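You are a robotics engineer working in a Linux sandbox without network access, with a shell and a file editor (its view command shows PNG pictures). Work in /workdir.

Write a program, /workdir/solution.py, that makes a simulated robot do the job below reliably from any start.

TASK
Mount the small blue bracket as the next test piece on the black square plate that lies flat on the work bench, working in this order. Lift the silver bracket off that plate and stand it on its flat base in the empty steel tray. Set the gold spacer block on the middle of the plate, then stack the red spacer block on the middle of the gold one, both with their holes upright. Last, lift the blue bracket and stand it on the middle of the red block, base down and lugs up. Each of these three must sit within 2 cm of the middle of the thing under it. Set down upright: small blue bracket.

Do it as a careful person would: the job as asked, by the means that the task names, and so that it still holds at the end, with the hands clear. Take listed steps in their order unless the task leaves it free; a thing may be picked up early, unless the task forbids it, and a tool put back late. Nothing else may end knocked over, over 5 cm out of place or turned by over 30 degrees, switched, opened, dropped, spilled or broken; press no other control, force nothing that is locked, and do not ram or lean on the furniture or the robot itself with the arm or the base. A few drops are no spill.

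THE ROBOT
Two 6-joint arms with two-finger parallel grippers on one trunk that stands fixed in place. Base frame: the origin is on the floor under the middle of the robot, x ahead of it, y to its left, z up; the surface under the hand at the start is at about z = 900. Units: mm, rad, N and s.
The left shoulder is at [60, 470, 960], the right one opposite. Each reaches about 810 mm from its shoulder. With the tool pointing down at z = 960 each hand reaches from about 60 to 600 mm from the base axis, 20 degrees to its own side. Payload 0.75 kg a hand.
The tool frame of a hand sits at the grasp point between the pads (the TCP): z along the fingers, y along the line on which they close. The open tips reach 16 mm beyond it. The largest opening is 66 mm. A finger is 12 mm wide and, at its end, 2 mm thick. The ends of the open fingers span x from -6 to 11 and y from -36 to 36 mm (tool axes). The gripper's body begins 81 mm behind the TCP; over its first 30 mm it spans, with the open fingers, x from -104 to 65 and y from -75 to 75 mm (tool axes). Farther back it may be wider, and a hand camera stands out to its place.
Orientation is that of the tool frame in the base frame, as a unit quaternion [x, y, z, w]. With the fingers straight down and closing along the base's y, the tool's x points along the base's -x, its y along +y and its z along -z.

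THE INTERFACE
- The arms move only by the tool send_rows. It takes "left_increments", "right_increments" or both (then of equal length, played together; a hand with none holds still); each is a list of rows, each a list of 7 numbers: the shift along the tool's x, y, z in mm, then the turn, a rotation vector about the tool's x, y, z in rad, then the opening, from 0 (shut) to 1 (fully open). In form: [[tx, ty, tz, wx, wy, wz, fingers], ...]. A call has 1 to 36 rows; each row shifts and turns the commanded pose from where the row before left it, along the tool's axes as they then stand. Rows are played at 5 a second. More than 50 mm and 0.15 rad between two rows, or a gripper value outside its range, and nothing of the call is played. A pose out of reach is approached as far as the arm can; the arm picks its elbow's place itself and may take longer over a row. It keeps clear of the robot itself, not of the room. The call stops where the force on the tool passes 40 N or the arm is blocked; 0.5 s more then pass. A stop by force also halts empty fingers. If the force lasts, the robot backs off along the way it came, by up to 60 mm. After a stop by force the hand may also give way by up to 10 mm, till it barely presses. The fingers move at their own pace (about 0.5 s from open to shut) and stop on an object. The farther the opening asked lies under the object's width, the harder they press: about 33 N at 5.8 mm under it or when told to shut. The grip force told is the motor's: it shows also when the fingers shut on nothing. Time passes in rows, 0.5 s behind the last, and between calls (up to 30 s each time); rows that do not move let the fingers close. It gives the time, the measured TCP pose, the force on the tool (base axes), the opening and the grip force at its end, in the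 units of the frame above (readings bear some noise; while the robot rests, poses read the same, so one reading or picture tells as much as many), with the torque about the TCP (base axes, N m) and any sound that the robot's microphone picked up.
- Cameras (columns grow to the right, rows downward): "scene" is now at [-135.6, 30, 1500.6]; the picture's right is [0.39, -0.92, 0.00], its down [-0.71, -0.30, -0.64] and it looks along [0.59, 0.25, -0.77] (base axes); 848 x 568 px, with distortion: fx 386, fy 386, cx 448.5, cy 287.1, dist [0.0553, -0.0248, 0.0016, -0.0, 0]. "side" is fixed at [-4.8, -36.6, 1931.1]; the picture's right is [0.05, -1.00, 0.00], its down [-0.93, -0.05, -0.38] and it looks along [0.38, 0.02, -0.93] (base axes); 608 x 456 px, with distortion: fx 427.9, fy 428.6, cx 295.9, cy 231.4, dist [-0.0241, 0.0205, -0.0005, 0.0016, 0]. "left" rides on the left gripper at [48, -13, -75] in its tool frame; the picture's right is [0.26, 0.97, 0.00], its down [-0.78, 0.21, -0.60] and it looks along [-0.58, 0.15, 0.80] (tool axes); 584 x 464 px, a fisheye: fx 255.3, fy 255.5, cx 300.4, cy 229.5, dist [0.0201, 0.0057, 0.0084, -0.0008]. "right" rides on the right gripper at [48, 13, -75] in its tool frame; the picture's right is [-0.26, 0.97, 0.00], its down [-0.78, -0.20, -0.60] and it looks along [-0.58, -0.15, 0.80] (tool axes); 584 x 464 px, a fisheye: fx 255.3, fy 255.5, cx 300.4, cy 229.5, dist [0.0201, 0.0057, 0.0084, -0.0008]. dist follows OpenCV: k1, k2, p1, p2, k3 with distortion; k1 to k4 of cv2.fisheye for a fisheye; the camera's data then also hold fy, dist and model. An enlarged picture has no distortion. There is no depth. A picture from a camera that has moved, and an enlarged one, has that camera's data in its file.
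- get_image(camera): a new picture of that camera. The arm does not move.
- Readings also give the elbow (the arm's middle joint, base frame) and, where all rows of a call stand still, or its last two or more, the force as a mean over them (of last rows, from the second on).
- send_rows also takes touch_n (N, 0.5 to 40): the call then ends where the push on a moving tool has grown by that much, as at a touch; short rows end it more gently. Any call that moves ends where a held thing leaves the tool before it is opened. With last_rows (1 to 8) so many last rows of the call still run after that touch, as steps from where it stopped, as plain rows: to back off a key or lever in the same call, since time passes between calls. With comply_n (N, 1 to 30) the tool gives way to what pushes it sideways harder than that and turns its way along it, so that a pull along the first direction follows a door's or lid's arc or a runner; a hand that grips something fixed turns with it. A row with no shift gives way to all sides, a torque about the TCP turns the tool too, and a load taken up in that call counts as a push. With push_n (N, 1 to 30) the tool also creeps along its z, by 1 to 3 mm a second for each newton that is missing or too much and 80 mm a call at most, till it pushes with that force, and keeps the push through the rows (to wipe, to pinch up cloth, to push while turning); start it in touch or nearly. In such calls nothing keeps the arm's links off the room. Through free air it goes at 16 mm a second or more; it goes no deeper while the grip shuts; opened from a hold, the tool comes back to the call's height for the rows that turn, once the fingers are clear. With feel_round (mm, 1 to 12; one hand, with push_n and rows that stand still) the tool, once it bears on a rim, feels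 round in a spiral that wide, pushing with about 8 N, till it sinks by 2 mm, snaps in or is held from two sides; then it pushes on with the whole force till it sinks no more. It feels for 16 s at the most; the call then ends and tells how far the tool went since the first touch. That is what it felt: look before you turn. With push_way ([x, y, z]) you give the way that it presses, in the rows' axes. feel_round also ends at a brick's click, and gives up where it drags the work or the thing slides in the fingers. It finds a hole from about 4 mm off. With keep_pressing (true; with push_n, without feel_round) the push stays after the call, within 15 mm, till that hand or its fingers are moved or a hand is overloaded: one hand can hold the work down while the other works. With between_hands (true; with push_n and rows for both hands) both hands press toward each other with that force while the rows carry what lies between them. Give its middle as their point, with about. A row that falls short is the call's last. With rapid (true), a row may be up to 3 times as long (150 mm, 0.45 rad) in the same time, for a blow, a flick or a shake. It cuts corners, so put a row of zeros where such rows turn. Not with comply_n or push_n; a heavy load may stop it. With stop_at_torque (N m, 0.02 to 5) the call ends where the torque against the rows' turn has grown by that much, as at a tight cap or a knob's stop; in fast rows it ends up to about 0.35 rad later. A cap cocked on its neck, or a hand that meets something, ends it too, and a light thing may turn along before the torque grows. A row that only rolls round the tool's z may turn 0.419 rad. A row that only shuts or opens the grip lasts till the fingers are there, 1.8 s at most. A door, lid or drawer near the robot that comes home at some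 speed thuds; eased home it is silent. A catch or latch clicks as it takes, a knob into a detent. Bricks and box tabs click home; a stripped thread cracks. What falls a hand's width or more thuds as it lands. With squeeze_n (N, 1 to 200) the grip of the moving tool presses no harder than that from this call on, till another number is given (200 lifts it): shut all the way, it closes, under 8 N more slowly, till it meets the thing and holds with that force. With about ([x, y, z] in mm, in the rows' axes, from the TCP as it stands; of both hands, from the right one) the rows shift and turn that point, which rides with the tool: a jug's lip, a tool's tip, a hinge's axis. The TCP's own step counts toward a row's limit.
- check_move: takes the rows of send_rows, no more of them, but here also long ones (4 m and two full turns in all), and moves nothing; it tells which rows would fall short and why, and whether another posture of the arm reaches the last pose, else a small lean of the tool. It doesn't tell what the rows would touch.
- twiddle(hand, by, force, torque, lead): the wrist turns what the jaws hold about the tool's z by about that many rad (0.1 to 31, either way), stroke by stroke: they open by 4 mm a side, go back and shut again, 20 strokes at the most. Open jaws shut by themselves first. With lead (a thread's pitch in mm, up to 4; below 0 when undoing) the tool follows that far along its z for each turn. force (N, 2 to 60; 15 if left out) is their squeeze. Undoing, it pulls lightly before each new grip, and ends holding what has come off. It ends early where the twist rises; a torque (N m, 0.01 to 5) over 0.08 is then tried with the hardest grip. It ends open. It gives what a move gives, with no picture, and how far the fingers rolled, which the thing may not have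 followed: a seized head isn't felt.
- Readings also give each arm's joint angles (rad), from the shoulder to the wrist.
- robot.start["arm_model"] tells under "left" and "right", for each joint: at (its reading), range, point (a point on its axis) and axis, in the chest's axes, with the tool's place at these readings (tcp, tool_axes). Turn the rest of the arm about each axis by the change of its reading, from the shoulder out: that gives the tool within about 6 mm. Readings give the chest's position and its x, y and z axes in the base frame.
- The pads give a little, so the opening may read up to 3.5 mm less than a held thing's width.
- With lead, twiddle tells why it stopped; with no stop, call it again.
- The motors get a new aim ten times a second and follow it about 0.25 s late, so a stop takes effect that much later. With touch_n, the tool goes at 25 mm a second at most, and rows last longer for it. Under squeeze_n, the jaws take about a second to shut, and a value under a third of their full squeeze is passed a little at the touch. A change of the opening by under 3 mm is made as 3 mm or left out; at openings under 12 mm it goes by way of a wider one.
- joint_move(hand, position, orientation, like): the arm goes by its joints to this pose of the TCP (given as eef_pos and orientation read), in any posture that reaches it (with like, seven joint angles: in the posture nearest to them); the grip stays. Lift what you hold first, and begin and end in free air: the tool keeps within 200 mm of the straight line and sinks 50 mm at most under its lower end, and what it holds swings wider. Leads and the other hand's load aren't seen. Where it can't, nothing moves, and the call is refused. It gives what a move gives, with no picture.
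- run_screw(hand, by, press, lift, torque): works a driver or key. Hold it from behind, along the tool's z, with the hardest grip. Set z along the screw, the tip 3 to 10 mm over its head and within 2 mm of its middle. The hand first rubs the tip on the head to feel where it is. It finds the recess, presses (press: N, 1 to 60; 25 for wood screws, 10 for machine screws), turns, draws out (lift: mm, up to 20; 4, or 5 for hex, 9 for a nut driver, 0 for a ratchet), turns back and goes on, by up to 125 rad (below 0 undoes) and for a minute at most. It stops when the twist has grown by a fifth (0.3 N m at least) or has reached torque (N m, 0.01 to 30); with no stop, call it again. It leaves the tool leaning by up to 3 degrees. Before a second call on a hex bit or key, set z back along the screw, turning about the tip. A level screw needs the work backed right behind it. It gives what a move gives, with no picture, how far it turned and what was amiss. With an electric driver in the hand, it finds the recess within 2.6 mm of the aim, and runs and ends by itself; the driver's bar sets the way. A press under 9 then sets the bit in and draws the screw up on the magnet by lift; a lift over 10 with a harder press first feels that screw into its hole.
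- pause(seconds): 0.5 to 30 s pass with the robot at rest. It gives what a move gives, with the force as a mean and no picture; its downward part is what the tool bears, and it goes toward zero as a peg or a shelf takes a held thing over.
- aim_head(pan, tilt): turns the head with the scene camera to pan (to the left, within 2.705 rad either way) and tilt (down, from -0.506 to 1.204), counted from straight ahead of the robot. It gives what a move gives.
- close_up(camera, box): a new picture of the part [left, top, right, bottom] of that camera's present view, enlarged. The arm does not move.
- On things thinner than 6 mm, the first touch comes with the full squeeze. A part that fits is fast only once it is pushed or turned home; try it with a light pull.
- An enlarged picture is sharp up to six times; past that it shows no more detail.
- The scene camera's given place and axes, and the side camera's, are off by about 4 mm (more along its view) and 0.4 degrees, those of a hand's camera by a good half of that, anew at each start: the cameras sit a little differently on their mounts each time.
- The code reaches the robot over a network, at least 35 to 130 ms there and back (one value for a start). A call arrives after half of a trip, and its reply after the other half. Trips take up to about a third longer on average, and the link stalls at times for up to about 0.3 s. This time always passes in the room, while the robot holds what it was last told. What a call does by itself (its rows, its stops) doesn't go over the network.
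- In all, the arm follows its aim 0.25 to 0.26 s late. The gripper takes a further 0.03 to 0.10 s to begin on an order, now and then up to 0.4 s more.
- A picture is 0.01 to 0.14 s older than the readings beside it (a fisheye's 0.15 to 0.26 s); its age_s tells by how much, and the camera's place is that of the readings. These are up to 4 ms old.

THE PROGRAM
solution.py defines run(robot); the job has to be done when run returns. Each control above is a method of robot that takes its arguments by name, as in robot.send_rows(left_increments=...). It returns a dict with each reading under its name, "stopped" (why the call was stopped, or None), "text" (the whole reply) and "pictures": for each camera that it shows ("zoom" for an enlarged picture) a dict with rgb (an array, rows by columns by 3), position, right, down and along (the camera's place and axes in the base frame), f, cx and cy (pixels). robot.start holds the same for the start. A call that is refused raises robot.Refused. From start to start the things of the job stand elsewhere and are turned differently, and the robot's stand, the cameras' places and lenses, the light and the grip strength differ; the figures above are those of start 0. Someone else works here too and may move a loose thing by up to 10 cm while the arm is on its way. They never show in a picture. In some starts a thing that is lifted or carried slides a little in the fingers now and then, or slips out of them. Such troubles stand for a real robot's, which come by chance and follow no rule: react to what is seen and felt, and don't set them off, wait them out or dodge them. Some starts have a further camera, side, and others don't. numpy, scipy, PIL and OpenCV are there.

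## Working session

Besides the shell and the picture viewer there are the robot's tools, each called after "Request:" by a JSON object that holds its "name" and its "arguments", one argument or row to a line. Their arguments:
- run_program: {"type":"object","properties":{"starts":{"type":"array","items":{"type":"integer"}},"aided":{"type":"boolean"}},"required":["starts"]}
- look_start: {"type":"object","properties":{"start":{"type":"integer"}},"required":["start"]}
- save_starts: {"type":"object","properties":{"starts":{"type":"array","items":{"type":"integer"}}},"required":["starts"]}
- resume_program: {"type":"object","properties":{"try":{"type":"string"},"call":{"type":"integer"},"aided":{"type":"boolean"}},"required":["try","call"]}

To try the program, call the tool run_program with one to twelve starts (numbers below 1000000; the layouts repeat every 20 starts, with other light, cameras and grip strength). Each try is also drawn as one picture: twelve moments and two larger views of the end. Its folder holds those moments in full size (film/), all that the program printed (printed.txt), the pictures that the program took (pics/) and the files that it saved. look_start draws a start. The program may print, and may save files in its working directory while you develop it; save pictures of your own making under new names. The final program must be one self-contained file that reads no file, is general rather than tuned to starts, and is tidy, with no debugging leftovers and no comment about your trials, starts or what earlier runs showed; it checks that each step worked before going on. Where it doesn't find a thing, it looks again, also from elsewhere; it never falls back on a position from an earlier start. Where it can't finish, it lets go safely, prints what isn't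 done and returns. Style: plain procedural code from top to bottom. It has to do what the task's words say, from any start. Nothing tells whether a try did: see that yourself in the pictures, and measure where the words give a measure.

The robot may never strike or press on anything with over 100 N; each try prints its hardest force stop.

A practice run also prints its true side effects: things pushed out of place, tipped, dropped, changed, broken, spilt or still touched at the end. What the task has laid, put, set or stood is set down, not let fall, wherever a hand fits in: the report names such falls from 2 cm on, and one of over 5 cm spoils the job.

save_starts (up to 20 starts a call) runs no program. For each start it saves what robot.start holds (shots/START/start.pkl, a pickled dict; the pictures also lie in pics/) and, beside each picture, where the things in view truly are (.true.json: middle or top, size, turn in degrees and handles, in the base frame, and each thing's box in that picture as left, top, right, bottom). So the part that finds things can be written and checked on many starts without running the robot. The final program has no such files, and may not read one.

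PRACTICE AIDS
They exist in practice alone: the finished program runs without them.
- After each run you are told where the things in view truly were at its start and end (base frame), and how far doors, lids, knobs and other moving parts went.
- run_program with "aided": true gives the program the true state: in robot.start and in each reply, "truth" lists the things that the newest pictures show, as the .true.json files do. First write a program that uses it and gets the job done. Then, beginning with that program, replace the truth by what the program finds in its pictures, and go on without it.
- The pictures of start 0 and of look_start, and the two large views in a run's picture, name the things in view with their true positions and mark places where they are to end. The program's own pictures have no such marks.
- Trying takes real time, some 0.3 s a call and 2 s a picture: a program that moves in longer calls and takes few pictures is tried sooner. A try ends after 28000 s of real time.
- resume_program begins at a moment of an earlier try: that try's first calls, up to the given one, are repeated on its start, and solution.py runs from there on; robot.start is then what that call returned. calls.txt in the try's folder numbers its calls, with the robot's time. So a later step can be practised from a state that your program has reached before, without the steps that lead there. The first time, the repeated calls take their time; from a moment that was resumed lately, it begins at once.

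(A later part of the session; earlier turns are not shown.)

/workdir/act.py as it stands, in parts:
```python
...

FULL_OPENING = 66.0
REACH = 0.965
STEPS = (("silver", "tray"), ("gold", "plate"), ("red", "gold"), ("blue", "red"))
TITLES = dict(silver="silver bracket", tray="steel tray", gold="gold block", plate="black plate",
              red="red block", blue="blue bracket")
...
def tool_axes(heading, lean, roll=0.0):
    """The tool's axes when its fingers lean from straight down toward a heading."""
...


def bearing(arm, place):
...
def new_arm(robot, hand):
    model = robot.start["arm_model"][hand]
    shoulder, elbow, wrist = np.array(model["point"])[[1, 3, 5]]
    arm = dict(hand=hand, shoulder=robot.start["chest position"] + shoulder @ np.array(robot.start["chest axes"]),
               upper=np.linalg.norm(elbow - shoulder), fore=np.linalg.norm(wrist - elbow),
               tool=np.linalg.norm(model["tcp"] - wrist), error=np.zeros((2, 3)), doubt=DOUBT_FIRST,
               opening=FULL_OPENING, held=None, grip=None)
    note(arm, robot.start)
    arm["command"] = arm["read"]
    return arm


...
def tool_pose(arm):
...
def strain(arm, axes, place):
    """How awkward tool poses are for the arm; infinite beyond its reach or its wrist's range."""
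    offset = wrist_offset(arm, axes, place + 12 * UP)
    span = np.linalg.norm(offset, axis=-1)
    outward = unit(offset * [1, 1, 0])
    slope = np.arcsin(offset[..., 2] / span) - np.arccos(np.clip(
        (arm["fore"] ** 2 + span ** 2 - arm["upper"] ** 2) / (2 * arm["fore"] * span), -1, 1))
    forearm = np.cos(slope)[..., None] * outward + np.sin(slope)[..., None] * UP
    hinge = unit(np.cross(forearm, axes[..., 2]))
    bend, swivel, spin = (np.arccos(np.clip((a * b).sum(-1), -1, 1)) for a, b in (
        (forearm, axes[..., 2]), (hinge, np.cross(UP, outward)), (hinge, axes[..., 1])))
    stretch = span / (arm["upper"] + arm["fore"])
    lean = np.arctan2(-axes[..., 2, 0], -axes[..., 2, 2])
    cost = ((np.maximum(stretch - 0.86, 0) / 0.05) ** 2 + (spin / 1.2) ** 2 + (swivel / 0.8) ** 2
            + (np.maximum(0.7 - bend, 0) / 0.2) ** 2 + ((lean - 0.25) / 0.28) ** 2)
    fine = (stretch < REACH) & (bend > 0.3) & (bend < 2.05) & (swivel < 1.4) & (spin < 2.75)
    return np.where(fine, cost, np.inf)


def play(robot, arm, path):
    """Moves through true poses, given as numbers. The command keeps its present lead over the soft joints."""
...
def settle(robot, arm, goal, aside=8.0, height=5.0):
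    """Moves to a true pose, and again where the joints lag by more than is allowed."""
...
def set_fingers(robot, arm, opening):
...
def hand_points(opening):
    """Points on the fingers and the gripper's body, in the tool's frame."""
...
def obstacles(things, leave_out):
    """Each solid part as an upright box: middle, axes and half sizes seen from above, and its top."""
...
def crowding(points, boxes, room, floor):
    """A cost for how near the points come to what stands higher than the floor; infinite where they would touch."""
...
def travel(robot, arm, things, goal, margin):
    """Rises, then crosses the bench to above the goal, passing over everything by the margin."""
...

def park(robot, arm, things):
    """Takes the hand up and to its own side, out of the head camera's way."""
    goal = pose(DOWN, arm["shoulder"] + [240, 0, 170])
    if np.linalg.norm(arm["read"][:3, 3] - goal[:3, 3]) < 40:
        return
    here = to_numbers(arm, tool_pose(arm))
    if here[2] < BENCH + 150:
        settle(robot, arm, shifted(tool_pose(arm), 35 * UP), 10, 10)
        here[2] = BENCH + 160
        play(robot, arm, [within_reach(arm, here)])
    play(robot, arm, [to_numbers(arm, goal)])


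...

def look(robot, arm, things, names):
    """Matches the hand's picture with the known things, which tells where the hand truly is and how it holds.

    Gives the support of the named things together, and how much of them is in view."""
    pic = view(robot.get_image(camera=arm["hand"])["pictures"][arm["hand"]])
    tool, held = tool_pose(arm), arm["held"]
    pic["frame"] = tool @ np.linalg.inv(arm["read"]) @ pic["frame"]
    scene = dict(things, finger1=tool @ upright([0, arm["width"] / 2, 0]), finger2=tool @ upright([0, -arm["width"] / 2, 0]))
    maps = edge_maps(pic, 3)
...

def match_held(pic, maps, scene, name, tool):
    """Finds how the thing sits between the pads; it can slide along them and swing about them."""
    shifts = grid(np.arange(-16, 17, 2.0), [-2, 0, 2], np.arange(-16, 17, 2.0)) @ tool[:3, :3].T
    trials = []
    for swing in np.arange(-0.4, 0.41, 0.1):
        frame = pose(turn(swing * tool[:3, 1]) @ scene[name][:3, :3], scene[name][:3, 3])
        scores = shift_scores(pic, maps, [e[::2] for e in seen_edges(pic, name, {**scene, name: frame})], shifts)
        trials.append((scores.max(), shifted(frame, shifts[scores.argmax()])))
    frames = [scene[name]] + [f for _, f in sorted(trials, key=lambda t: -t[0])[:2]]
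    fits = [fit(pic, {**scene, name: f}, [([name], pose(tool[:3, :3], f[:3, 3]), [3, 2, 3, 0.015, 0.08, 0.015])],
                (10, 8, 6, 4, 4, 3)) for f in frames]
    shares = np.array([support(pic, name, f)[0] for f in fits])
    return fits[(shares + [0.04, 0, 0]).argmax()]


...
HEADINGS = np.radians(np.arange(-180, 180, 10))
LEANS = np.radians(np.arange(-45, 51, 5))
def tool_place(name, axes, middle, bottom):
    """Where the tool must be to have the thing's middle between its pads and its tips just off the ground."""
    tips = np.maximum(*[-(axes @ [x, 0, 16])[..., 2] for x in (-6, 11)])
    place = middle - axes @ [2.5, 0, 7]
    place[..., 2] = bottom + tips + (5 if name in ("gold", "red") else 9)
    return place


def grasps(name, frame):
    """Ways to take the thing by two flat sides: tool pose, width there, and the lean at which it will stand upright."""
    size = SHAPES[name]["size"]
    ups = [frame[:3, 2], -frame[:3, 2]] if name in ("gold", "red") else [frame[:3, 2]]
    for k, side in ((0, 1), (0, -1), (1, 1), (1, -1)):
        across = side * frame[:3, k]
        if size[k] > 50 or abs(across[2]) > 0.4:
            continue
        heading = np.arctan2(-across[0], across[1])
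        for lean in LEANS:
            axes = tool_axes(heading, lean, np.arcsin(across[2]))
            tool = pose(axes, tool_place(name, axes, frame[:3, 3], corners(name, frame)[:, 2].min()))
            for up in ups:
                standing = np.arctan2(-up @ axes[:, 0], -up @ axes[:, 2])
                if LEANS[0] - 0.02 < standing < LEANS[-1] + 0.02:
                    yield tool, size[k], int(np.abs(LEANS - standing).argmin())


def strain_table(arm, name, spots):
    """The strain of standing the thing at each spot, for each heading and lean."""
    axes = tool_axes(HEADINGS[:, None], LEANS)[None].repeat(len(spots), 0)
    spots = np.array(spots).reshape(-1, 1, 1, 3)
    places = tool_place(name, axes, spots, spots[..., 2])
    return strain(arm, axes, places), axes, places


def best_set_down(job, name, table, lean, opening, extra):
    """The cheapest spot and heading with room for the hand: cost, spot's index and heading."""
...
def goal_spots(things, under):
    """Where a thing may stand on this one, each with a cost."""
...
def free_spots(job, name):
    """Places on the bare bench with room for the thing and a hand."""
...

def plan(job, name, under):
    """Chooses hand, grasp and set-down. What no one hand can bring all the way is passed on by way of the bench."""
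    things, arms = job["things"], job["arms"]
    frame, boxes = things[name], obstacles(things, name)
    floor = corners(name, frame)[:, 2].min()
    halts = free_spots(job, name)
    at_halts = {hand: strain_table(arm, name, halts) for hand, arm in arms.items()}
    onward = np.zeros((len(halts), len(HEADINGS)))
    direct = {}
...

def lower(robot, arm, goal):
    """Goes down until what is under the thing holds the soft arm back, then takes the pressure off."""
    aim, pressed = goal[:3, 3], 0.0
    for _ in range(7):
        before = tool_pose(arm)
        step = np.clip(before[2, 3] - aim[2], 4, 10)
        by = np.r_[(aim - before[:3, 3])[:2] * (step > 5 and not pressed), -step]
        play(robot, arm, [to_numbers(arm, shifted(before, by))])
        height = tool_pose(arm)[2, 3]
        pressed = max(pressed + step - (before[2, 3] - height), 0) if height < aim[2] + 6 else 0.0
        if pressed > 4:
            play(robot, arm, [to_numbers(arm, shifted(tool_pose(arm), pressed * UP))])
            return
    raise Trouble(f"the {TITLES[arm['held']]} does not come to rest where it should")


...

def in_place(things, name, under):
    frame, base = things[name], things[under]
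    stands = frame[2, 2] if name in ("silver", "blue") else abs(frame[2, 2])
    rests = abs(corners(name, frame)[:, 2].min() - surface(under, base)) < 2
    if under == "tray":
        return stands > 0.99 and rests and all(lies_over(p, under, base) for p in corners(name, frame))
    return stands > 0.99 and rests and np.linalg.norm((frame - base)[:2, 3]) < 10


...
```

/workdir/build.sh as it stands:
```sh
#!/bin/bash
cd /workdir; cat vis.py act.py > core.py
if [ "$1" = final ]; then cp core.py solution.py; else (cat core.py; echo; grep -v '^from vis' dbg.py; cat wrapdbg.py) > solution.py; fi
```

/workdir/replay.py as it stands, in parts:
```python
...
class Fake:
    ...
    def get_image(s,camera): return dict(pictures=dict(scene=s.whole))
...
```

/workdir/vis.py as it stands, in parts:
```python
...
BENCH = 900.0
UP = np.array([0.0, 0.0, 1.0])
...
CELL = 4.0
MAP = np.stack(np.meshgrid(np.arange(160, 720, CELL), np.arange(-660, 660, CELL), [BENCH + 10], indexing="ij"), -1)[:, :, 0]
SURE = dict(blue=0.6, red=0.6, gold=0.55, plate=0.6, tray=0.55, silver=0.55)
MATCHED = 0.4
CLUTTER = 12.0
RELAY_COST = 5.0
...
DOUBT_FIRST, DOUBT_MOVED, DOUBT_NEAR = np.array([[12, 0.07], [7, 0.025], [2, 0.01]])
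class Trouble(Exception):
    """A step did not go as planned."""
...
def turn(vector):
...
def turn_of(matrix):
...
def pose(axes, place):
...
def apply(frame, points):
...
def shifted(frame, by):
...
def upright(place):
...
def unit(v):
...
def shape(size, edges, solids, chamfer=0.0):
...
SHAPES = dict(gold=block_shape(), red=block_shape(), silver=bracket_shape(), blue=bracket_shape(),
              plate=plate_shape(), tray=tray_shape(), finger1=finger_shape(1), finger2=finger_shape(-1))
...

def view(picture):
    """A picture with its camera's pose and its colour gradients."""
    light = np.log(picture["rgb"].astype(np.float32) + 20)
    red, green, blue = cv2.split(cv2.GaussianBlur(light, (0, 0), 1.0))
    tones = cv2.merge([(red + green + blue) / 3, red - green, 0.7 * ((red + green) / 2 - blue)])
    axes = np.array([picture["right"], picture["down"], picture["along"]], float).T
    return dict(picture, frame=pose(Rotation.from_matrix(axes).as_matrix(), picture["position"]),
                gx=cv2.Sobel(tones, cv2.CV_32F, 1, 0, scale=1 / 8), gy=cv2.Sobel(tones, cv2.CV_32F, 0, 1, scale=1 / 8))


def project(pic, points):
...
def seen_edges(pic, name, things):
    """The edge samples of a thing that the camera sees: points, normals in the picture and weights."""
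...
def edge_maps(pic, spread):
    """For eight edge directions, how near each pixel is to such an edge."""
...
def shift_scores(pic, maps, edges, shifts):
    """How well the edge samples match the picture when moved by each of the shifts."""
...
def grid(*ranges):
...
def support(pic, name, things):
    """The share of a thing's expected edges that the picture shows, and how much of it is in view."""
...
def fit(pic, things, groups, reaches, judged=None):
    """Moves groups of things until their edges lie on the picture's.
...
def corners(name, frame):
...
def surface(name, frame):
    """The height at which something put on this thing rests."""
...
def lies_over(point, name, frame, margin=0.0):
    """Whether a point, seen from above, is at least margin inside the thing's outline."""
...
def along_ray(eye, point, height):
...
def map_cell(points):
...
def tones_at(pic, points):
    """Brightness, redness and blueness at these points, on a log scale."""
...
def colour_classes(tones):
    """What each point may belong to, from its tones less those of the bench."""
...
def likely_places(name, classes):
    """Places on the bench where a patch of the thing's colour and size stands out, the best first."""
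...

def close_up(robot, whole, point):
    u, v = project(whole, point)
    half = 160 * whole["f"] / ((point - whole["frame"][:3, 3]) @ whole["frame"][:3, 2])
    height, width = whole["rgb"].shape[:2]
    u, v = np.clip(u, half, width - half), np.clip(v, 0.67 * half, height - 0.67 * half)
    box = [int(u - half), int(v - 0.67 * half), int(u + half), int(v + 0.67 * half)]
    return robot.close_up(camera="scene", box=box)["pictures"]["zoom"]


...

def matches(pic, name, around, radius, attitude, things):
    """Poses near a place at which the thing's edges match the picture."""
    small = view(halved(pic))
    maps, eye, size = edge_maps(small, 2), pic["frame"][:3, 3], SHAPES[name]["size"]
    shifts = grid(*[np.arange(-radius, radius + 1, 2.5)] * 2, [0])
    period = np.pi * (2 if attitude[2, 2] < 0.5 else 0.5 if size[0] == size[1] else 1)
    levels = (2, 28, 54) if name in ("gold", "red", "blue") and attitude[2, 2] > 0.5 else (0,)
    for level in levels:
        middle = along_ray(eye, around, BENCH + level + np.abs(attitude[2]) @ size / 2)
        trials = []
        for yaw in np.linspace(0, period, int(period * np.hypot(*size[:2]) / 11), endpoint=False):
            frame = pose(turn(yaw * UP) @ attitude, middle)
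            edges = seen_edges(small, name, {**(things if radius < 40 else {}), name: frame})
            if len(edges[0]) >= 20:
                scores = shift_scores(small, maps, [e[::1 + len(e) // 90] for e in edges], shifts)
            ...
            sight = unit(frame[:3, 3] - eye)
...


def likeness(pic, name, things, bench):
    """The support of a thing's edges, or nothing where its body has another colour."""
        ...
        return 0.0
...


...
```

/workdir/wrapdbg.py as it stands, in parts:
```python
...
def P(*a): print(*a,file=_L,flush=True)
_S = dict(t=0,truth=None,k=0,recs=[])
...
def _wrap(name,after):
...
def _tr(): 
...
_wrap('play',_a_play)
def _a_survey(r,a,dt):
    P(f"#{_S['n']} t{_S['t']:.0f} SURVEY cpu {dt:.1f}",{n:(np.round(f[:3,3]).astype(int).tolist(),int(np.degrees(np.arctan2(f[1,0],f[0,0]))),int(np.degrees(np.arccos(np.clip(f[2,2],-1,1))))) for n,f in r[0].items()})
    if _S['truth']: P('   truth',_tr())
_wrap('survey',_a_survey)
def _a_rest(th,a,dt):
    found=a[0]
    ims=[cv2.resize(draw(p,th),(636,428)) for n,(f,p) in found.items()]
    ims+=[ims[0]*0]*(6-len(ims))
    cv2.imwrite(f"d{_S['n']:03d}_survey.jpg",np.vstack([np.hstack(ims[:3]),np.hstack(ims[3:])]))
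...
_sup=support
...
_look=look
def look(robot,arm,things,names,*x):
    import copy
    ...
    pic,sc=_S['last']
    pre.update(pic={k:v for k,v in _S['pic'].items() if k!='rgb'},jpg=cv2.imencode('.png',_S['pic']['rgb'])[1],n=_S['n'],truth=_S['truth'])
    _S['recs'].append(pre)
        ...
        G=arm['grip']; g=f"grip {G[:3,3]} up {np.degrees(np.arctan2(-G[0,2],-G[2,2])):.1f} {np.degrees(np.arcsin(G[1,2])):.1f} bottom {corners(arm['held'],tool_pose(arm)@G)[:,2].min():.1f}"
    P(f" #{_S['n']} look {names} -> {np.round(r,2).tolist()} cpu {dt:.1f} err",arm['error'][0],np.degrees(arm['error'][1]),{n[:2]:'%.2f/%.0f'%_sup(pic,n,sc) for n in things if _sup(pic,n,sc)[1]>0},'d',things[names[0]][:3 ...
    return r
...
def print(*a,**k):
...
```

```bash
cd /workdir && python3 - <<'E'
s=open('vis.py').read()
s=s.replace('''def view(picture):
    """A picture with its camera's pose and its colour gradients."""''','''def view(picture, fix):
    """A picture with its camera's corrected pose and its colour gradients."""''')
s=s.replace('''    return dict(picture, frame=pose(Rotation.from_matrix(axes).as_matrix(), picture["position"]),''','''    return dict(picture, fix=fix, frame=fix @ pose(Rotation.from_matrix(axes).as_matrix(), picture["position"]),''')
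a=s.index('def close_up('); b=s.index('def matches(')
s=s[:a]+'''def overview(robot, camera, fix):
    """A whole picture, with the bench's tone and the colour classes over the map of the bench."""
    whole = view(robot.get_image(camera=camera)["pictures"][camera], fix)
    tones = tones_at(whole, MAP)
    bench = np.median(tones[(np.abs(MAP[..., 0] - 430) < 120) & (np.abs(MAP[..., 1]) < 300)], axis=0)
    return dict(whole, camera=camera, bench=bench, classes=colour_classes(tones - bench))


def close_up(robot, whole, point):
    height, width = whole["rgb"].shape[:2]
    ends = project(whole, point + np.outer([-160, 160], whole["frame"][:3, 0]))
    half = np.clip(np.linalg.norm(ends[1] - ends[0]) / 2, 30, width / 2) * np.array([1, height / width])
    middle = np.clip(project(whole, point), half, [width, height] - half)
    box = np.r_[middle - half, middle + half].astype(int).tolist()
    picture = robot.close_up(camera=whole["camera"], box=box)["pictures"]["zoom"]
    return dict(view(picture, whole["fix"]), bench=whole["bench"])


def halved(pic):
    rgb = cv2.resize(pic["rgb"], None, fx=0.5, fy=0.5, interpolation=cv2.INTER_AREA)
    return view(dict(pic, rgb=rgb, f=pic["f"] / 2, cx=pic["cx"] / 2 - 0.25, cy=pic["cy"] / 2 - 0.25), pic["fix"])


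'''+s[b:]
s=s.replace("small = view(halved(pic))","small = halved(pic)")
a=s.index('def likeness(')
s=s[:a]+'''def likeness(pic, name, things):
    """How far the picture shows the thing, as a multiple of what makes it sure; nothing if the colour is wrong."""
    points = seen_edges(pic, name, things)[0]
    if len(points) < 8:
        return 0.0
    tones = tones_at(pic, points + 2.5 * unit(things[name][:3, 3] - points))
    return support(pic, name, things)[0] / SURE[name] * (colour_classes(tones - pic["bench"])[name].mean() > 0.3)


def recognise(robot, whole, name, things):
    """Looks closely at where the thing was last. Gives its pose and the picture if it is still there."""
    pic = close_up(robot, whole, things[name][:3, 3])
    things = fit(pic, things, [([name], upright(things[name][:3, 3]), [3, 3, 0, 0, 0, 0.08])], (14, 10, 7, 5, 4, 3, 3))
    return (things[name], pic) if likeness(pic, name, things) > 0.85 else None


def search(robot, whole, name, found, enough):
    """Looks closely at the likely places in turn. Gives the thing's pose and the picture that shows it, or None."""
    things = {n: frame for n, (frame, _) in found.items()}
    places = [(place, 25) for place in likely_places(name, whole["classes"])]
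    if name == "silver":
        places = [(things[n][:3, 3], radius) for n, radius in (("plate", 40), ("tray", 90)) if n in things] + places
    if name == "gold" and "red" in things:
        places.insert(1, (things["red"][:3, 3] - 25 * UP, 15))
    attitudes = [np.eye(3)] + [turn([np.pi / 2, 0, 0])] * (name in LOOSE)
    best = (0.0, None, None)
    for around, radius in places:
        pic = close_up(robot, whole, around)
        for attitude in attitudes:
            for frame in matches(pic, name, around, radius, attitude, things):
                best = max(best, (likeness(pic, name, {**things, name: frame}), frame, pic), key=lambda t: t[0])
            if best[0] > 1:
                return best[1:]
    return best[1:] if best[0] > enough else None


def levelled(axes):
    """The nearest attitude that lies flat on a face, unless the thing plainly leans."""
    k = np.abs(axes[2]).argmax()
    way = np.cross(axes[:, k] * np.sign(axes[2, k]), UP)
    return turn(way) @ axes if np.linalg.norm(way) < 0.12 else axes


def bring_to_rest(found, head):
    """One camera leaves the distance open; each thing is moved along its ray until it rests on something."""
    def order(name):
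        return name in LOOSE, np.linalg.norm(along_ray(head, found[name][0][:3, 3], BENCH) - head)

    things = {}
    for name in sorted(found, key=order):
        frame, pic = found[name]
        eye, axes = pic["frame"][:3, 3], levelled(frame[:3, :3])
        above = -corners(name, pose(axes, 0))[:, 2].min()
        middle = along_ray(eye, frame[:3, 3], BENCH + above)
        for other in sorted(things, key=lambda n: surface(n, things[n])):
            raised = along_ray(eye, frame[:3, 3], surface(other, things[other]) + above)
            if name in LOOSE and lies_over(raised, other, things[other]):
                middle = raised
        things[name] = pose(axes, middle)
    for name, (_, pic) in found.items():
        things = fit(pic, things, [([name], upright(things[name][:3, 3]), [3, 3, 0, 0, 0, 0.1])], (4, 3, 3))
    return things


def room_map(whole, things):
    """For each cell of the map, the distance to the bench's edge or to anything on it but the known things."""
    free = whole["classes"]["bench"].astype(np.uint8)
    for name, frame in things.items():
        shadow = np.array([along_ray(whole["frame"][:3, 3], p, BENCH + 10) for p in corners(name, frame)])
        outline = cv2.convexHull(np.rint(map_cell(shadow)).astype(np.int32))
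        cv2.polylines(cv2.fillConvexPoly(free, outline, 1), [outline], True, 1, 5)
    free = np.pad(cv2.medianBlur(free, 3)[1:-1, 1:-1], 1)
    return CELL * cv2.distanceTransform(free, cv2.DIST_L2, 5)
'''
s=s.replace('MATCHED = 0.4\n','LOOSE = ("silver", "gold", "red", "blue")\nBLOCKS = ("gold", "red")\nMATCHED, GONE = 0.4, 0.22\n')
open('vis.py','w').write(s)

s=open('act.py').read()
s=s.replace('opening=FULL_OPENING, held=None, grip=None)','mount=np.zeros(3), opening=FULL_OPENING, held=None, grip=None, origin=None)')
s=s.replace('name in ("gold", "red")','name in BLOCKS')
a=s.index('def look('); b=s.index('def match_held')
s=s[:a]+'''def camera_fix(arm):
    """What takes the given place of the hand's camera to its true one."""
    return tool_pose(arm) @ upright(arm["mount"]) @ np.linalg.inv(arm["read"])


def look(robot, arm, things, focus=None):
    """Matches the hand's picture with the known things, which tells where the hand truly is and how it holds.

    Gives the support of each thing that is near and well in view."""
    picture = robot.get_image(camera=arm["hand"])["pictures"][arm["hand"]]
    pic, tool, held = view(picture, camera_fix(arm)), tool_pose(arm), arm["held"]
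    scene = dict(things, finger1=tool @ upright([0, arm["width"] / 2, 0]), finger2=tool @ upright([0, -arm["width"] / 2, 0]))
    maps = edge_maps(pic, 3)
    if held:
        scene[held] = tool @ arm["grip"]
        arm["grip"] = np.linalg.inv(tool) @ match_held(pic, maps, scene, held, tool)
        # The pads hold the thing in their middle, so any offset across them is the camera's.
        arm["mount"][1] = np.clip(arm["mount"][1] - arm["grip"][1, 3], -6, 6)
        arm["grip"][1, 3] = 0
        pic, scene[held] = view(picture, camera_fix(arm)), tool @ arm["grip"]
    resting = [n for n in things if n != held]
    near = [n for n in resting if n == focus or lies_over(tool[:3, 3], n, things[n], -75)]
    scene = match_resting(pic, maps, scene, resting, near or resting, upright(tool[:3, 3]), arm["doubt"])
    anchor = next(n for n in resting if n != focus)
    if focus:
        scene = fit(pic, scene, [(resting, upright(tool[:3, 3]), np.repeat(arm["doubt"], 3) / 2),
                                 ([focus], upright(scene[focus][:3, 3]), [1, 1, 0, 0, 0, 0.03])], (4, 3, 3))
    seen = {n: support(pic, n, scene) for n in near or resting}
    shares, amounts = np.array(list(seen.values())).T
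    if shares @ amounts > MATCHED * max(amounts.sum(), 10):
        back = things[anchor] @ np.linalg.inv(scene[anchor])
        if focus:
            things[focus] = back @ scene[focus]
        true = back @ tool
        error = np.array([true[:3, 3] - arm["read"][:3, 3], turn_of(true[:3, :3] @ arm["read"][:3, :3].T)])
        arm["error"], arm["doubt"] = error @ turn(bearing(arm, arm["read"][:3, 3]) * UP), DOUBT_NEAR
    return {n: seen[n][0] for n in near if seen[n][1] > (10 if n == focus else 30)}


def match_resting(pic, maps, scene, resting, near, centre, doubt):
    """Moves all resting things as one until they lie on the picture."""
    world = [(resting, centre, np.repeat(doubt, 3))]
    trials = [scene]
    edges = [np.concatenate(part) for part in zip(*[seen_edges(pic, n, scene) for n in near])]
    if doubt[0] > DOUBT_NEAR[0] and len(edges[0]) > 30:
        span = np.linspace(-2.5, 2.5, 21)
        shifts = grid(span, span, span[2::4])
        scores = shift_scores(pic, maps, [e[::1 + len(e) // 150] for e in edges], doubt[0] * shifts)
        best = doubt[0] * shifts[(scores - 0.01 * (shifts ** 2).sum(1)).argmax()]
        trials.append(fit(pic, {**scene, **{n: shifted(scene[n], best) for n in resting}}, world, (8, 6, 4, 4), near))
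    trials = [fit(pic, trial, world, (10, 8, 6, 4, 3, 3)) for trial in trials]
    return max(trials, key=lambda trial: sum(np.prod(support(pic, n, trial)) for n in resting))


'''+s[b:]
s=s.replace("    return fits[(shares + [0.04, 0, 0]).argmax()]\n",'''    return fits[(shares + [0.04, 0, 0]).argmax()][name]


def confirm(robot, job, arm, focus):
    """Looks, and makes sure that the thing aimed at and its neighbours are still in their places."""
    if arm["held"] and arm["width"] < EMPTY:
        raise Trouble(f"the {TITLES[arm['held']]} has left the fingers")
    for name, share in look(robot, arm, job["things"], focus).items():
        if share < (MATCHED if name == focus else 0 if job["setbacks"] else GONE):
            raise Trouble(f"the {TITLES[name]} is not where it was seen")


def survey(robot, job):
    """Finds all things anew with the head's camera, and with the hands' cameras what that one does not show."""
    known = job["things"]
    holder = next((arm for arm in job["arms"].values() if arm["held"]), None)
    wanted = [n for n in SURE if not (holder and holder["held"] == n)]
    head = overview(robot, "scene", np.eye(4))
    expected = {n: known[n] for n in wanted if n in known}
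    found = {name: hit for name in expected if (hit := recognise(robot, head, name, expected))}
    for arm in [None] + ([] if holder else list(job["arms"].values())):
        whole = head
        if arm:
            play(robot, arm, [np.r_[330, 0.35 * arm["shoulder"][1], BENCH + 230, 0, 0, 0]])
            arm["doubt"] = DOUBT_FIRST
            if found:
                look(robot, arm, bring_to_rest(found, head["frame"][:3, 3]))
            whole = overview(robot, arm["hand"], camera_fix(arm))
        for name in wanted:
            if name not in found and (hit := search(robot, whole, name, found, 1.0 if holder else 0.7)):
                found[name] = hit
        if arm:
            park(robot, arm)
        if len(found) == len(wanted):
            break
    things = bring_to_rest(found, head["frame"][:3, 3])
    job["things"], job["room"] = {**known, **things}, room_map(head, things)
    return [n for n in wanted if n not in found]
''')
s=s.replace("def park(robot, arm, things):","def park(robot, arm):")
s=s.replace("FULL_OPENING = 66.0\n","FULL_OPENING = 66.0\nEMPTY = 4.0\nROUNDS = 24\n")
s=s.replace("(spin < 2.75)","(spin < 2.2)")

a=s.index('def plan(job')
s=s[:a]+'''def standing_lean(name, grip):
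    """The tool's lean and roll at which the thing that it holds this way stands upright."""
    up = grip[:3, 2] * (-np.sign(grip[2, 2]) if name in BLOCKS else 1)
    return np.arctan2(-up[0], -up[2]), np.arcsin(up[1])


def holds(job, name):
    """All ways to get hold of the thing, each with its cost; just one if a hand has it already."""
    for hand, arm in job["arms"].items():
        if arm["held"]:
            yield 0.0, dict(hand=hand, grip=arm["grip"], opening=FULL_OPENING if name in BLOCKS else 50.0)
            return
    frame, boxes = job["things"][name], obstacles(job["things"], name)
    floor = corners(name, frame)[:, 2].min()
    for hand, arm in job["arms"].items():
        for tool, width in grasps(name, frame):
            cost = strain(arm, tool[:3, :3], tool[:3, 3])
            for opening, narrow in ((width + 26, 0), (width + 16, 2)) if cost < np.inf else ():
                swept = np.vstack([apply(tool, hand_points(opening) - [0, 0, back]) for back in (0, 15, 30)])
                yield (cost + narrow + crowding(swept, boxes, job["room"], floor),
                       dict(hand=hand, grip=np.linalg.inv(tool) @ frame, width=width, opening=opening))


def plan(job, name, under):
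    """Chooses hand, grasp and set-down. What no one hand can bring all the way is passed on by way of the bench."""
    things, arms = job["things"], job["arms"]
    halts = free_spots(job, name)
    at_halts = {hand: strain_table(arm, name, halts) for hand, arm in arms.items()}
    onward = np.linalg.norm(halts - things[name][:3, 3], axis=1)[:, None] / 200
    if under:
        spots, spot_costs = goal_spots(things, under)
        opening = min(SHAPES[name]["size"][1] + 26, FULL_OPENING)
        direct = {hand: [best_set_down(job, name, table, lean, opening, spot_costs[:, None]) for lean in range(len(LEANS))]
                  for hand, arm in arms.items() for table in [strain_table(arm, name, spots)]}
        second = np.min([(at_halts[hand][0] + [d[0] for d in direct[hand]]).min(2) for hand in arms], axis=0)
        quarters = range(4) if name in BLOCKS else (0, 2)
        onward = onward + RELAY_COST + np.min([np.roll(second, q * len(HEADINGS) // 4, 1) for q in quarters], axis=0)
    best = dict(cost=np.inf)
    for cost, hold in sorted(holds(job, name), key=lambda h: h[0]):
        lean_gaps = np.abs(LEANS - standing_lean(name, hold["grip"])[0])
        if cost >= best["cost"] or lean_gaps.min() > 0.06:
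            continue
        hand, lean = hold["hand"], lean_gaps.argmin()
        if under and cost + direct[hand][lean][0] < best["cost"]:
            rest, i, heading = direct[hand][lean]
            best = dict(hold, cost=cost + rest, under=under, spot=spots[i], heading=heading)
        if cost + onward.min(initial=np.inf) < best["cost"]:
            rest, i, heading = best_set_down(job, name, at_halts[hand], lean, hold["opening"], onward)
            if cost + rest < best["cost"]:
                best = dict(hold, cost=cost + rest, under=None, spot=halts[i], heading=heading)
    if best["cost"] == np.inf:
        raise Trouble(f"no hand can take the {TITLES[name]} to its place")
    return best


# ---------------------------------------------------------------- taking and setting down

def take(robot, job, name, way):
    """Closes in on the thing, looking again at each stage, and grips it."""
    things, arm = job["things"], job["arms"][way["hand"]]

    def grasp(back):
        return things[name] @ np.linalg.inv(way["grip"]) @ upright([0, 0, -back])

    arm["opening"] = way["opening"]
    travel(robot, arm, things, shifted(grasp(80), 15 * UP), 45)
    confirm(robot, job, arm, name)
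    for back, aside, height in ((62, 12, 12), (42, 5, 6), (18, 4, 5), (0, 3, 2.5)):
        settle(robot, arm, grasp(back), aside, height)
        confirm(robot, job, arm, name)
    if np.linalg.norm((tool_pose(arm) - grasp(0))[:3, 3]) > 7:
        raise Trouble(f"the hand does not get to the {TITLES[name]}")
    set_fingers(robot, arm, 0)
    if abs(arm["width"] + 1 - way["width"]) > 4.5:
        set_fingers(robot, arm, way["opening"])
        raise Trouble(f"the {TITLES[name]} is not between the pads")
    grip = np.linalg.inv(tool_pose(arm)) @ things[name]
    k = np.abs(grip[1, :3]).argmax()
    squared = turn(np.cross(grip[:3, k] * np.sign(grip[1, k]), [0, 1, 0])) @ grip[:3, :3]
    arm.update(held=name, grip=pose(squared, grip[:3, 3] * [1, 0, 1]), origin=tool_pose(arm))


def set_down(robot, job, way):
    """Carries the held thing over its spot, lines it up by sight, lowers it till it bears, and lets go."""
    things, arm, under = job["things"], job["arms"][way["hand"]], way["under"]
    name = arm["held"]
    offset = way["spot"] - things[under][:3, 3] if under else None

    def goal(above):
        """The tool's pose that holds the thing upright; it comes in on a slant, which the soft joints follow best."""
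        spot = things[under][:3, 3] + offset if under else way["spot"]
        slant = UP - 0.4 * unit((spot - arm["shoulder"]) * [1, 1, 0])
        axes = tool_axes(way["heading"], *standing_lean(name, arm["grip"]))
        return pose(axes, spot + above * slant + SHAPES[name]["size"][2] / 2 * UP - axes @ arm["grip"][:3, 3])

    travel(robot, arm, things, goal(22), 16)
    confirm(robot, job, arm, under)
    for above, aside, height in ((16, 8, 6), (7, 3, 3)):
        settle(robot, arm, goal(above), aside, height)
        confirm(robot, job, arm, under)
    if np.linalg.norm((tool_pose(arm) - goal(7))[:2, 3]) > 8:
        raise Trouble(f"the hand does not get the {TITLES[name]} over its place")
    lower(robot, arm, goal(0))
    placed = tool_pose(arm) @ arm["grip"]
    things[name] = pose(levelled(placed[:3, :3]), np.r_[placed[:2, 3], (goal(0) @ arm["grip"])[2, 3]])
    arm["held"] = None
    set_fingers(robot, arm, way["opening"])


'''+s[s.index('def lower('):s.index('def in_place(')]+'''def on_top(things, name):
    """The things that stand on this one, the topmost last."""
    above = [n for n in LOOSE if n != name and things[n][2, 3] > surface(name, things[name])
             and lies_over(things[n][:3, 3], name, things[name], -12)]
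    return sorted(above, key=lambda n: things[n][2, 3])


def in_place(things, name, under):
    frame, base = things[name], things[under]
    stands = (abs(frame[2, 2]) if name in BLOCKS else frame[2, 2]) > 0.99
    rests = abs(corners(name, frame)[:, 2].min() - surface(under, base)) < 2
    if under == "tray":
        return stands and rests and all(lies_over(p, under, base) for p in corners(name, frame))
    return stands and rests and np.linalg.norm((frame - base)[:2, 3]) < (16 if on_top(things, name) else 9)


def next_move(things):
    """The first step that is not done, or else a thing in its way that has to go on the bench; None at the end."""
    for name, under in STEPS:
        if not in_place(things, name, under):
            in_the_way = [n for n in on_top(things, under) if n != name and under != "tray"] + on_top(things, name)
            return (in_the_way[-1], None) if in_the_way else (name, under)
    return None


def work(robot, job):
    """Looks over the bench and makes one move. Tells whether the job is done."""
    holder = next((arm for arm in job["arms"].values() if arm["held"]), None)
    if holder and holder["width"] < EMPTY:
        holder["held"] = holder = None
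    for arm in job["arms"].values():
        if arm is holder:
            travel(robot, arm, job["things"], shifted(arm["origin"], 25 * UP), 16)
        else:
            park(robot, arm)
    robot.aim_head(pan=0.0, tilt=0.85)
    missing = survey(robot, job)
    if holder:
        name, under = job["move"]
        way = plan(job, name, None if under in missing or job["setbacks"] > 1 else under)
    elif missing:
        raise Trouble("not found: " + ", ".join(TITLES[n] for n in missing))
    elif not next_move(job["things"]):
        return True
    else:
        name, under = job["move"] = next_move(job["things"])
        way = plan(job, name, under)
        take(robot, job, name, way)
    set_down(robot, job, way)
    return False


def run(robot):
    job = dict(things={}, setbacks=0, arms={hand: new_arm(robot, hand) for hand in ("left", "right")})
    for _ in range(ROUNDS):
        try:
            if work(robot, job):
                print("Done: the silver bracket stands in the tray, and the blue one on the stack.")
                return
            job["setbacks"] = 0
        except (Trouble, robot.Refused) as trouble:
            print(f"Setback: {trouble}.")
            job["setbacks"] += 1
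            for arm in job["arms"].values():
                arm["doubt"] = DOUBT_FIRST
            if job["setbacks"] > 5:
                break
    print("Not done.")
'''
a=s.index('def grasps('); b=s.index('def strain_table')
s=s[:a]+'''def grasps(name, frame):
    """Ways to take the thing by two flat sides: the tool's pose and the width there."""
    size, bottom = SHAPES[name]["size"], corners(name, frame)[:, 2].min()
    for k, side in ((0, 1), (0, -1), (1, 1), (1, -1)):
        across = side * frame[:3, k]
        if size[k] < 50 and abs(across[2]) < 0.4:
            for axes in tool_axes(np.arctan2(-across[0], across[1]), LEANS, np.arcsin(across[2])):
                yield pose(axes, tool_place(name, axes, frame[:3, 3], bottom)), size[k]


'''+s[b:]
open('act.py','w').write(s)

s=open('wrapdbg.py').read()
a=s.index('def _a_survey'); b=s.index('def _a_rest')
s=s[:a]+'''def _a_survey(r,a,dt):
    P(f"#{_S['n']} t{_S['t']:.0f} SURVEY cpu {dt:.1f}",{n:(np.round(f[:3,3]).astype(int).tolist(),int(np.degrees(np.arctan2(f[1,0],f[0,0]))),int(np.degrees(np.arccos(np.clip(f[2,2],-1,1))))) for n,f in a[1]['things'].items()},'missing',r)
    if _S['truth']: P('   truth',_tr())
_wrap('survey',_a_survey)
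'''+s[b:]
s=s.replace("    ims+=[ims[0]*0]*(6-len(ims))","    ims+=[np.zeros((428,636,3),np.uint8)]*(6-len(ims))")
s=s.replace("def look(robot,arm,things,names,*x):","def look(robot,arm,things,names=None,*x):")
a=s.index('''    P(f" #{_S['n']} look {names}'''); b=s.index("    return r\ndef _a_fing")
s=s[:a]+'''    P(f" #{_S['n']} look {names} ->",{n[:2]:round(v,2) for n,v in r.items()},f"cpu {dt:.1f} err",arm['error'][0],np.degrees(arm['error'][1]),'mount %.1f'%arm['mount'][1],{n[:2]:'%.2f/%.0f'%_sup(pic,n,sc) for n in things if _sup(pic,n,sc)[1]>0 and n not in r},g)
'''+s[b:]
s=s.replace("jpg=cv2.imencode('.png',_S['pic']['rgb'])[1],","")
open('wrapdbg.py','w').write(s)
s=open('replay.py').read()
open('replay.py','w').write(s)
E
./build.sh; python3 -c "import core"; cat t_plan.py | head -40
```

```text
import json,pickle,time,sys
from core import *
import dbg
np.set_printoptions(precision=0,suppress=True,linewidth=200)
class R: pass
for s in range(20):
    r=R(); r.start=pickle.load(open(f'shots/{s}/start.pkl','rb'))
    th={}
    T=[]
    for c in('side','scene','left','right'):
        for t in json.load(open(f'shots/{s}/pics/000_{c}.true.json'))['things']:
            t.pop('box',0)
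            if t not in T: T.append(t)
    th=dbg.truth_things(T)
    room=np.zeros(MAP.shape[:2],np.float32); px=th['plate'][0,3]; ex={415:280}.get(int(px),px-190)
    room[:]=np.minimum(MAP[...,0]-ex,px+80-MAP[...,0]).clip(0)
    job=dict(things=th,room=room,arms={h:new_arm(r,h) for h in('left','right')})
    out=f'{s:2d} '
    for name,under in STEPS:
        for k in range(3):
            t=time.time()
            try: w=plan(job,name,under)
            except Trouble as e: out+='FAIL '; break
            arm=job['arms'][w['hand']]; n=to_numbers(arm,th[name]@np.linalg.inv(w['grip']))
            arm['held']=name; arm['grip']=w['grip']; T=standing_pose(arm,w['spot'],w['heading']); arm['held']=None
            d1=np.linalg.norm(wrist_offset(arm,tool_axes(*n[3:]),n[:3])); d2=np.linalg.norm(wrist_offset(arm,T[:3,:3],T[:3,3]))
            th[name]=T@w['grip']
            out+=f"{name[0]}:{w['hand'][0].upper()} c{w['cost']:.0f} l{np.degrees(n[4]):.0f} d{d1:.0f}/{d2:.0f} o{w['opening']:.0f}"+(' | ' if w['under'] else f" via{w['spot'][:2]} ")
            if w['under']: break
    print(out,round(time.time()-t,1))
```

Request:
{"name": "run_program", "arguments": {
  "starts": [6,7,8,9],
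  "aided": true
}}

```text
start 6: the program ran to its end; ended at 230 s after 237 calls; force stops 0; side effects: none; picture: runs/008_start6/film.png
truly, at the start (base frame, mm): plain bracket middle [420.0, 73.0, 924.0], turned -90.0 degrees; parts tray top [345.0, -171.0, 903.0], turned 59.0 degrees; spacer block middle [300.0, 63.0, 912.0], turned -90.0 degrees; black test plate middle [420.0, 73.0, 902.0], turned -90.0 degrees; spacer block middle [329.0, 175.0, 912.0], turned -96.0 degrees; small blue bracket middle [396.0, 235.0, 919.0], turned 0.0 degrees; steel parts tray middle [345.0, -171.0, 911.0], turned 59.0 degrees; hose offcut middle [515.0, 113.0, 905.0], turned -90.0 degrees; pusher middle [575.0, 163.0, 921.0], slid to 0.0 (shut 0.0, open 112.0); clamp jaw middle [720.0, 168.0, 922.0], slid to 0.0 (shut 0.0, open 58.0); spanner middle [522.0, -337.0, 904.0], turned -93.0 degrees
truly, at the end (base frame, mm): plain bracket middle [348.0, -171.0, 923.0], turned -131.0 degrees; parts tray top [345.0, -171.0, 903.0], turned 59.0 degrees; spacer block middle [421.0, 72.0, 917.0], turned -50.0 degrees; black test plate middle [421.0, 72.0, 902.0], turned -90.0 degrees; spacer block middle [420.0, 71.0, 942.0], turned -141.0 degrees; small blue bracket middle [419.0, 71.0, 974.0], turned -50.0 degrees; hex key middle [512.0, -497.0, 902.0], turned -87.0 degrees; spanner middle [522.0, -337.0, 904.0], turned -93.0 degrees; steel parts tray middle [345.0, -171.0, 911.0], turned 59.0 degrees; lift platen middle [685.0, -409.0, 1181.0], slid to 100.0 (shut 0.0, open 100.0); air start button middle [666.0, -498.0, 938.0], slid to -0.0 (shut 0.0, open 3.0); air vent button middle [666.0, -538.0, 938.0], slid to -0.0 (shut 0.0, open 3.0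)
truly, parts that move: pusher slides from 0 (shut) to 112 (open) mm: 0 at the start, 0 to 0 on the way, 0 at the end; clamp jaw slides from 0 (shut) to 58 (open) mm: 0 at the start, 0 to 0 on the way, 0 at the end; lift platen slides from 0 (shut) to 100 (open) mm: 100 at the start, 100 to 100 on the way, 100 at the end; air start button slides from 0 (shut) to 3 (open) mm: -0 at the start, -0 to -0 on the way, -0 at the end; air vent button slides from 0 (shut) to 3 (open) mm: -0 at the start, -0 to -0 on the way, -0 at the end
Setback: the red block is not where it was seen.
Setback: the left arm was stopped: stopped in row 5 (left hand): the held thing left the tool; the commanded pose is now the measured one.
Done: the silver bracket stands in the tray, and the blue one on the stack.

start 7: the program ran to its end; ended at 203 s after 211 calls; force stops 0; side effects: none; picture: runs/008_start7/film.png
truly, at the start (base frame, mm): plain bracket middle [420.0, -146.0, 924.0], turned -90.0 degrees; parts tray top [372.0, -340.0, 903.0], turned -166.0 degrees; spacer block middle [285.0, -182.0, 912.0], turned 93.0 degrees; black test plate middle [420.0, -146.0, 902.0], turned -90.0 degrees; spacer block middle [369.0, 95.0, 912.0], turned -43.0 degrees; small blue bracket middle [438.0, 7.0, 919.0], turned 0.0 degrees; steel parts tray middle [372.0, -340.0, 911.0], turned -166.0 degrees; hose offcut middle [515.0, -106.0, 905.0], turned -90.0 degrees; pusher middle [575.0, 163.0, 921.0], slid to 0.0 (shut 0.0, open 112.0); lift platen middle [685.0, -409.0, 1181.0], slid to 100.0 (shut 0.0, open 100.0)
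truly, at the end (base frame, mm): plain bracket middle [369.0, -341.0, 923.0], turned -160.0 degrees; parts tray top [372.0, -340.0, 903.0], turned -166.0 degrees; spacer block middle [422.0, -145.0, 917.0], turned 40.0 degrees; black test plate middle [420.0, -146.0, 902.0], turned -90.0 degrees; spacer block middle [423.0, -151.0, 942.0], turned -62.0 degrees; small blue bracket middle [425.0, -148.0, 974.0], turned 40.0 degrees; steel parts tray middle [372.0, -340.0, 911.0], turned -166.0 degrees; spanner middle [522.0, -556.0, 904.0], turned -93.0 degrees; lift platen middle [685.0, -409.0, 1181.0], slid to 100.0 (shut 0.0, open 100.0); hex key middle [512.0, -716.0, 902.0], turned -87.0 degrees; air start button middle [666.0, -498.0, 938.0], slid to -0.0 (shut 0.0, open 3.0); air vent button middle [666.0, -538.0, 938.0], slid to -0.0 (shut 0.0, open 3.0)
truly, parts that move: pusher slides from 0 (shut) to 112 (open) mm: 0 at the start, 0 to 0 on the way, 0 at the end; lift platen slides from 0 (shut) to 100 (open) mm: 100 at the start, 100 to 100 on the way, 100 at the end; air start button slides from 0 (shut) to 3 (open) mm: -0 at the start, -0 to -0 on the way, -0 at the end; air vent button slides from 0 (shut) to 3 (open) mm: -0 at the start, -0 to -0 on the way, -0 at the end; clamp jaw slides from 0 (shut) to 58 (open) mm: 0 at the start, 0 to 0 on the way, 0 at the end
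Setback: the red block is not where it was seen.
Done: the silver bracket stands in the tray, and the blue one on the stack.

start 8: the program ran to its end; ended at 195 s after 192 calls; force stops 0; side effects: none; picture: runs/008_start8/film.png
truly, at the start (base frame, mm): plain bracket middle [470.0, -108.0, 924.0], turned -90.0 degrees; parts tray top [391.0, -297.0, 903.0], turned 169.0 degrees; spacer block middle [347.0, -72.0, 912.0], turned -146.0 degrees; black test plate middle [470.0, -108.0, 902.0], turned -90.0 degrees; spacer block middle [371.0, 79.0, 912.0], turned 88.0 degrees; small blue bracket middle [491.0, 50.0, 919.0], turned 0.0 degrees; steel parts tray middle [391.0, -297.0, 911.0], turned 169.0 degrees; hose offcut middle [565.0, -68.0, 905.0], turned -90.0 degrees; pusher middle [625.0, 113.0, 921.0], slid to 0.0 (shut 0.0, open 112.0)
truly, at the end (base frame, mm): plain bracket middle [391.0, -298.0, 923.0], turned -150.0 degrees; parts tray top [391.0, -297.0, 903.0], turned 169.0 degrees; spacer block middle [473.0, -106.0, 917.0], turned -139.0 degrees; black test plate middle [471.0, -108.0, 902.0], turned -90.0 degrees; spacer block middle [475.0, -104.0, 942.0], turned 41.0 degrees; small blue bracket middle [474.0, -104.0, 974.0], turned -139.0 degrees; steel parts tray middle [391.0, -297.0, 911.0], turned 169.0 degrees; spanner middle [572.0, -518.0, 904.0], turned -93.0 degrees; hex key middle [562.0, -678.0, 902.0], turned -87.0 degrees; lift platen middle [735.0, -459.0, 1181.0], slid to 100.0 (shut 0.0, open 100.0)
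truly, parts that move: pusher slides from 0 (shut) to 112 (open) mm: 0 at the start, 0 to 0 on the way, 0 at the end; lift platen slides from 0 (shut) to 100 (open) mm: 100 at the start, 100 to 100 on the way, 100 at the end; clamp jaw slides from 0 (shut) to 58 (open) mm: 0 at the start, 0 to 0 on the way, 0 at the end; air start button slides from 0 (shut) to 3 (open) mm: -0 at the start, -0 to -0 on the way, -0 at the end; air vent button slides from 0 (shut) to 3 (open) mm: -0 at the start, -0 to -0 on the way, -0 at the end; lift speed knob turns from 0 (shut) to 180 (open) degrees: 90 at the start, 90 to 90 on the way, 90 at the end
Done: the silver bracket stands in the tray, and the blue one on the stack.

start 9: the program ran to its end; ended at 158 s after 157 calls; force stops 0; side effects: none; picture: runs/008_start9/film.png
truly, at the start (base frame, mm): plain bracket middle [420.0, -47.0, 924.0], turned -90.0 degrees; parts tray top [381.0, -362.0, 903.0], turned -6.0 degrees; spacer block middle [296.0, 5.0, 912.0], turned 69.0 degrees; black test plate middle [420.0, -47.0, 902.0], turned -90.0 degrees; spacer block middle [359.0, 92.0, 912.0], turned -119.0 degrees; small blue bracket middle [444.0, 113.0, 919.0], turned 0.0 degrees; steel parts tray middle [381.0, -362.0, 911.0], turned -6.0 degrees; hose offcut middle [515.0, -7.0, 905.0], turned -90.0 degrees; pusher middle [575.0, 263.0, 921.0], slid to 0.0 (shut 0.0, open 112.0); lift platen middle [685.0, -309.0, 1181.0], slid to 100.0 (shut 0.0, open 100.0); spanner middle [522.0, -457.0, 904.0], turned -93.0 degrees; air start button middle [666.0, -398.0, 938.0], slid to -0.0 (shut 0.0, open 3.0)
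truly, at the end (base frame, mm): plain bracket middle [380.0, -360.0, 923.0], turned -160.0 degrees; parts tray top [381.0, -362.0, 903.0], turned -6.0 degrees; spacer block middle [421.0, -47.0, 917.0], turned 49.0 degrees; black test plate middle [420.0, -47.0, 902.0], turned -90.0 degrees; spacer block middle [423.0, -46.0, 942.0], turned -130.0 degrees; small blue bracket middle [424.0, -47.0, 974.0], turned -49.0 degrees; steel parts tray middle [381.0, -362.0, 911.0], turned -6.0 degrees; spanner middle [522.0, -457.0, 904.0], turned -93.0 degrees; hex key middle [512.0, -617.0, 902.0], turned -87.0 degrees; pusher middle [575.0, 263.0, 921.0], slid to 0.0 (shut 0.0, open 112.0); lift platen middle [685.0, -309.0, 1181.0], slid to 100.0 (shut 0.0, open 100.0); air vent button middle [666.0, -438.0, 938.0], slid to -0.0 (shut 0.0, open 3.0); air start button middle [666.0, -398.0, 938.0], slid to -0.0 (shut 0.0, open 3.0)
truly, parts that move: pusher slides from 0 (shut) to 112 (open) mm: 0 at the start, 0 to 0 on the way, 0 at the end; lift platen slides from 0 (shut) to 100 (open) mm: 100 at the start, 100 to 100 on the way, 100 at the end; air start button slides from 0 (shut) to 3 (open) mm: -0 at the start, -0 to -0 on the way, -0 at the end; air vent button slides from 0 (shut) to 3 (open) mm: -0 at the start, -0 to -0 on the way, -0 at the end; clamp jaw slides from 0 (shut) to 58 (open) mm: 0 at the start, 0 to 0 on the way, 0 at the end
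Done: the silver bracket stands in the tray, and the blue one on the stack.
```

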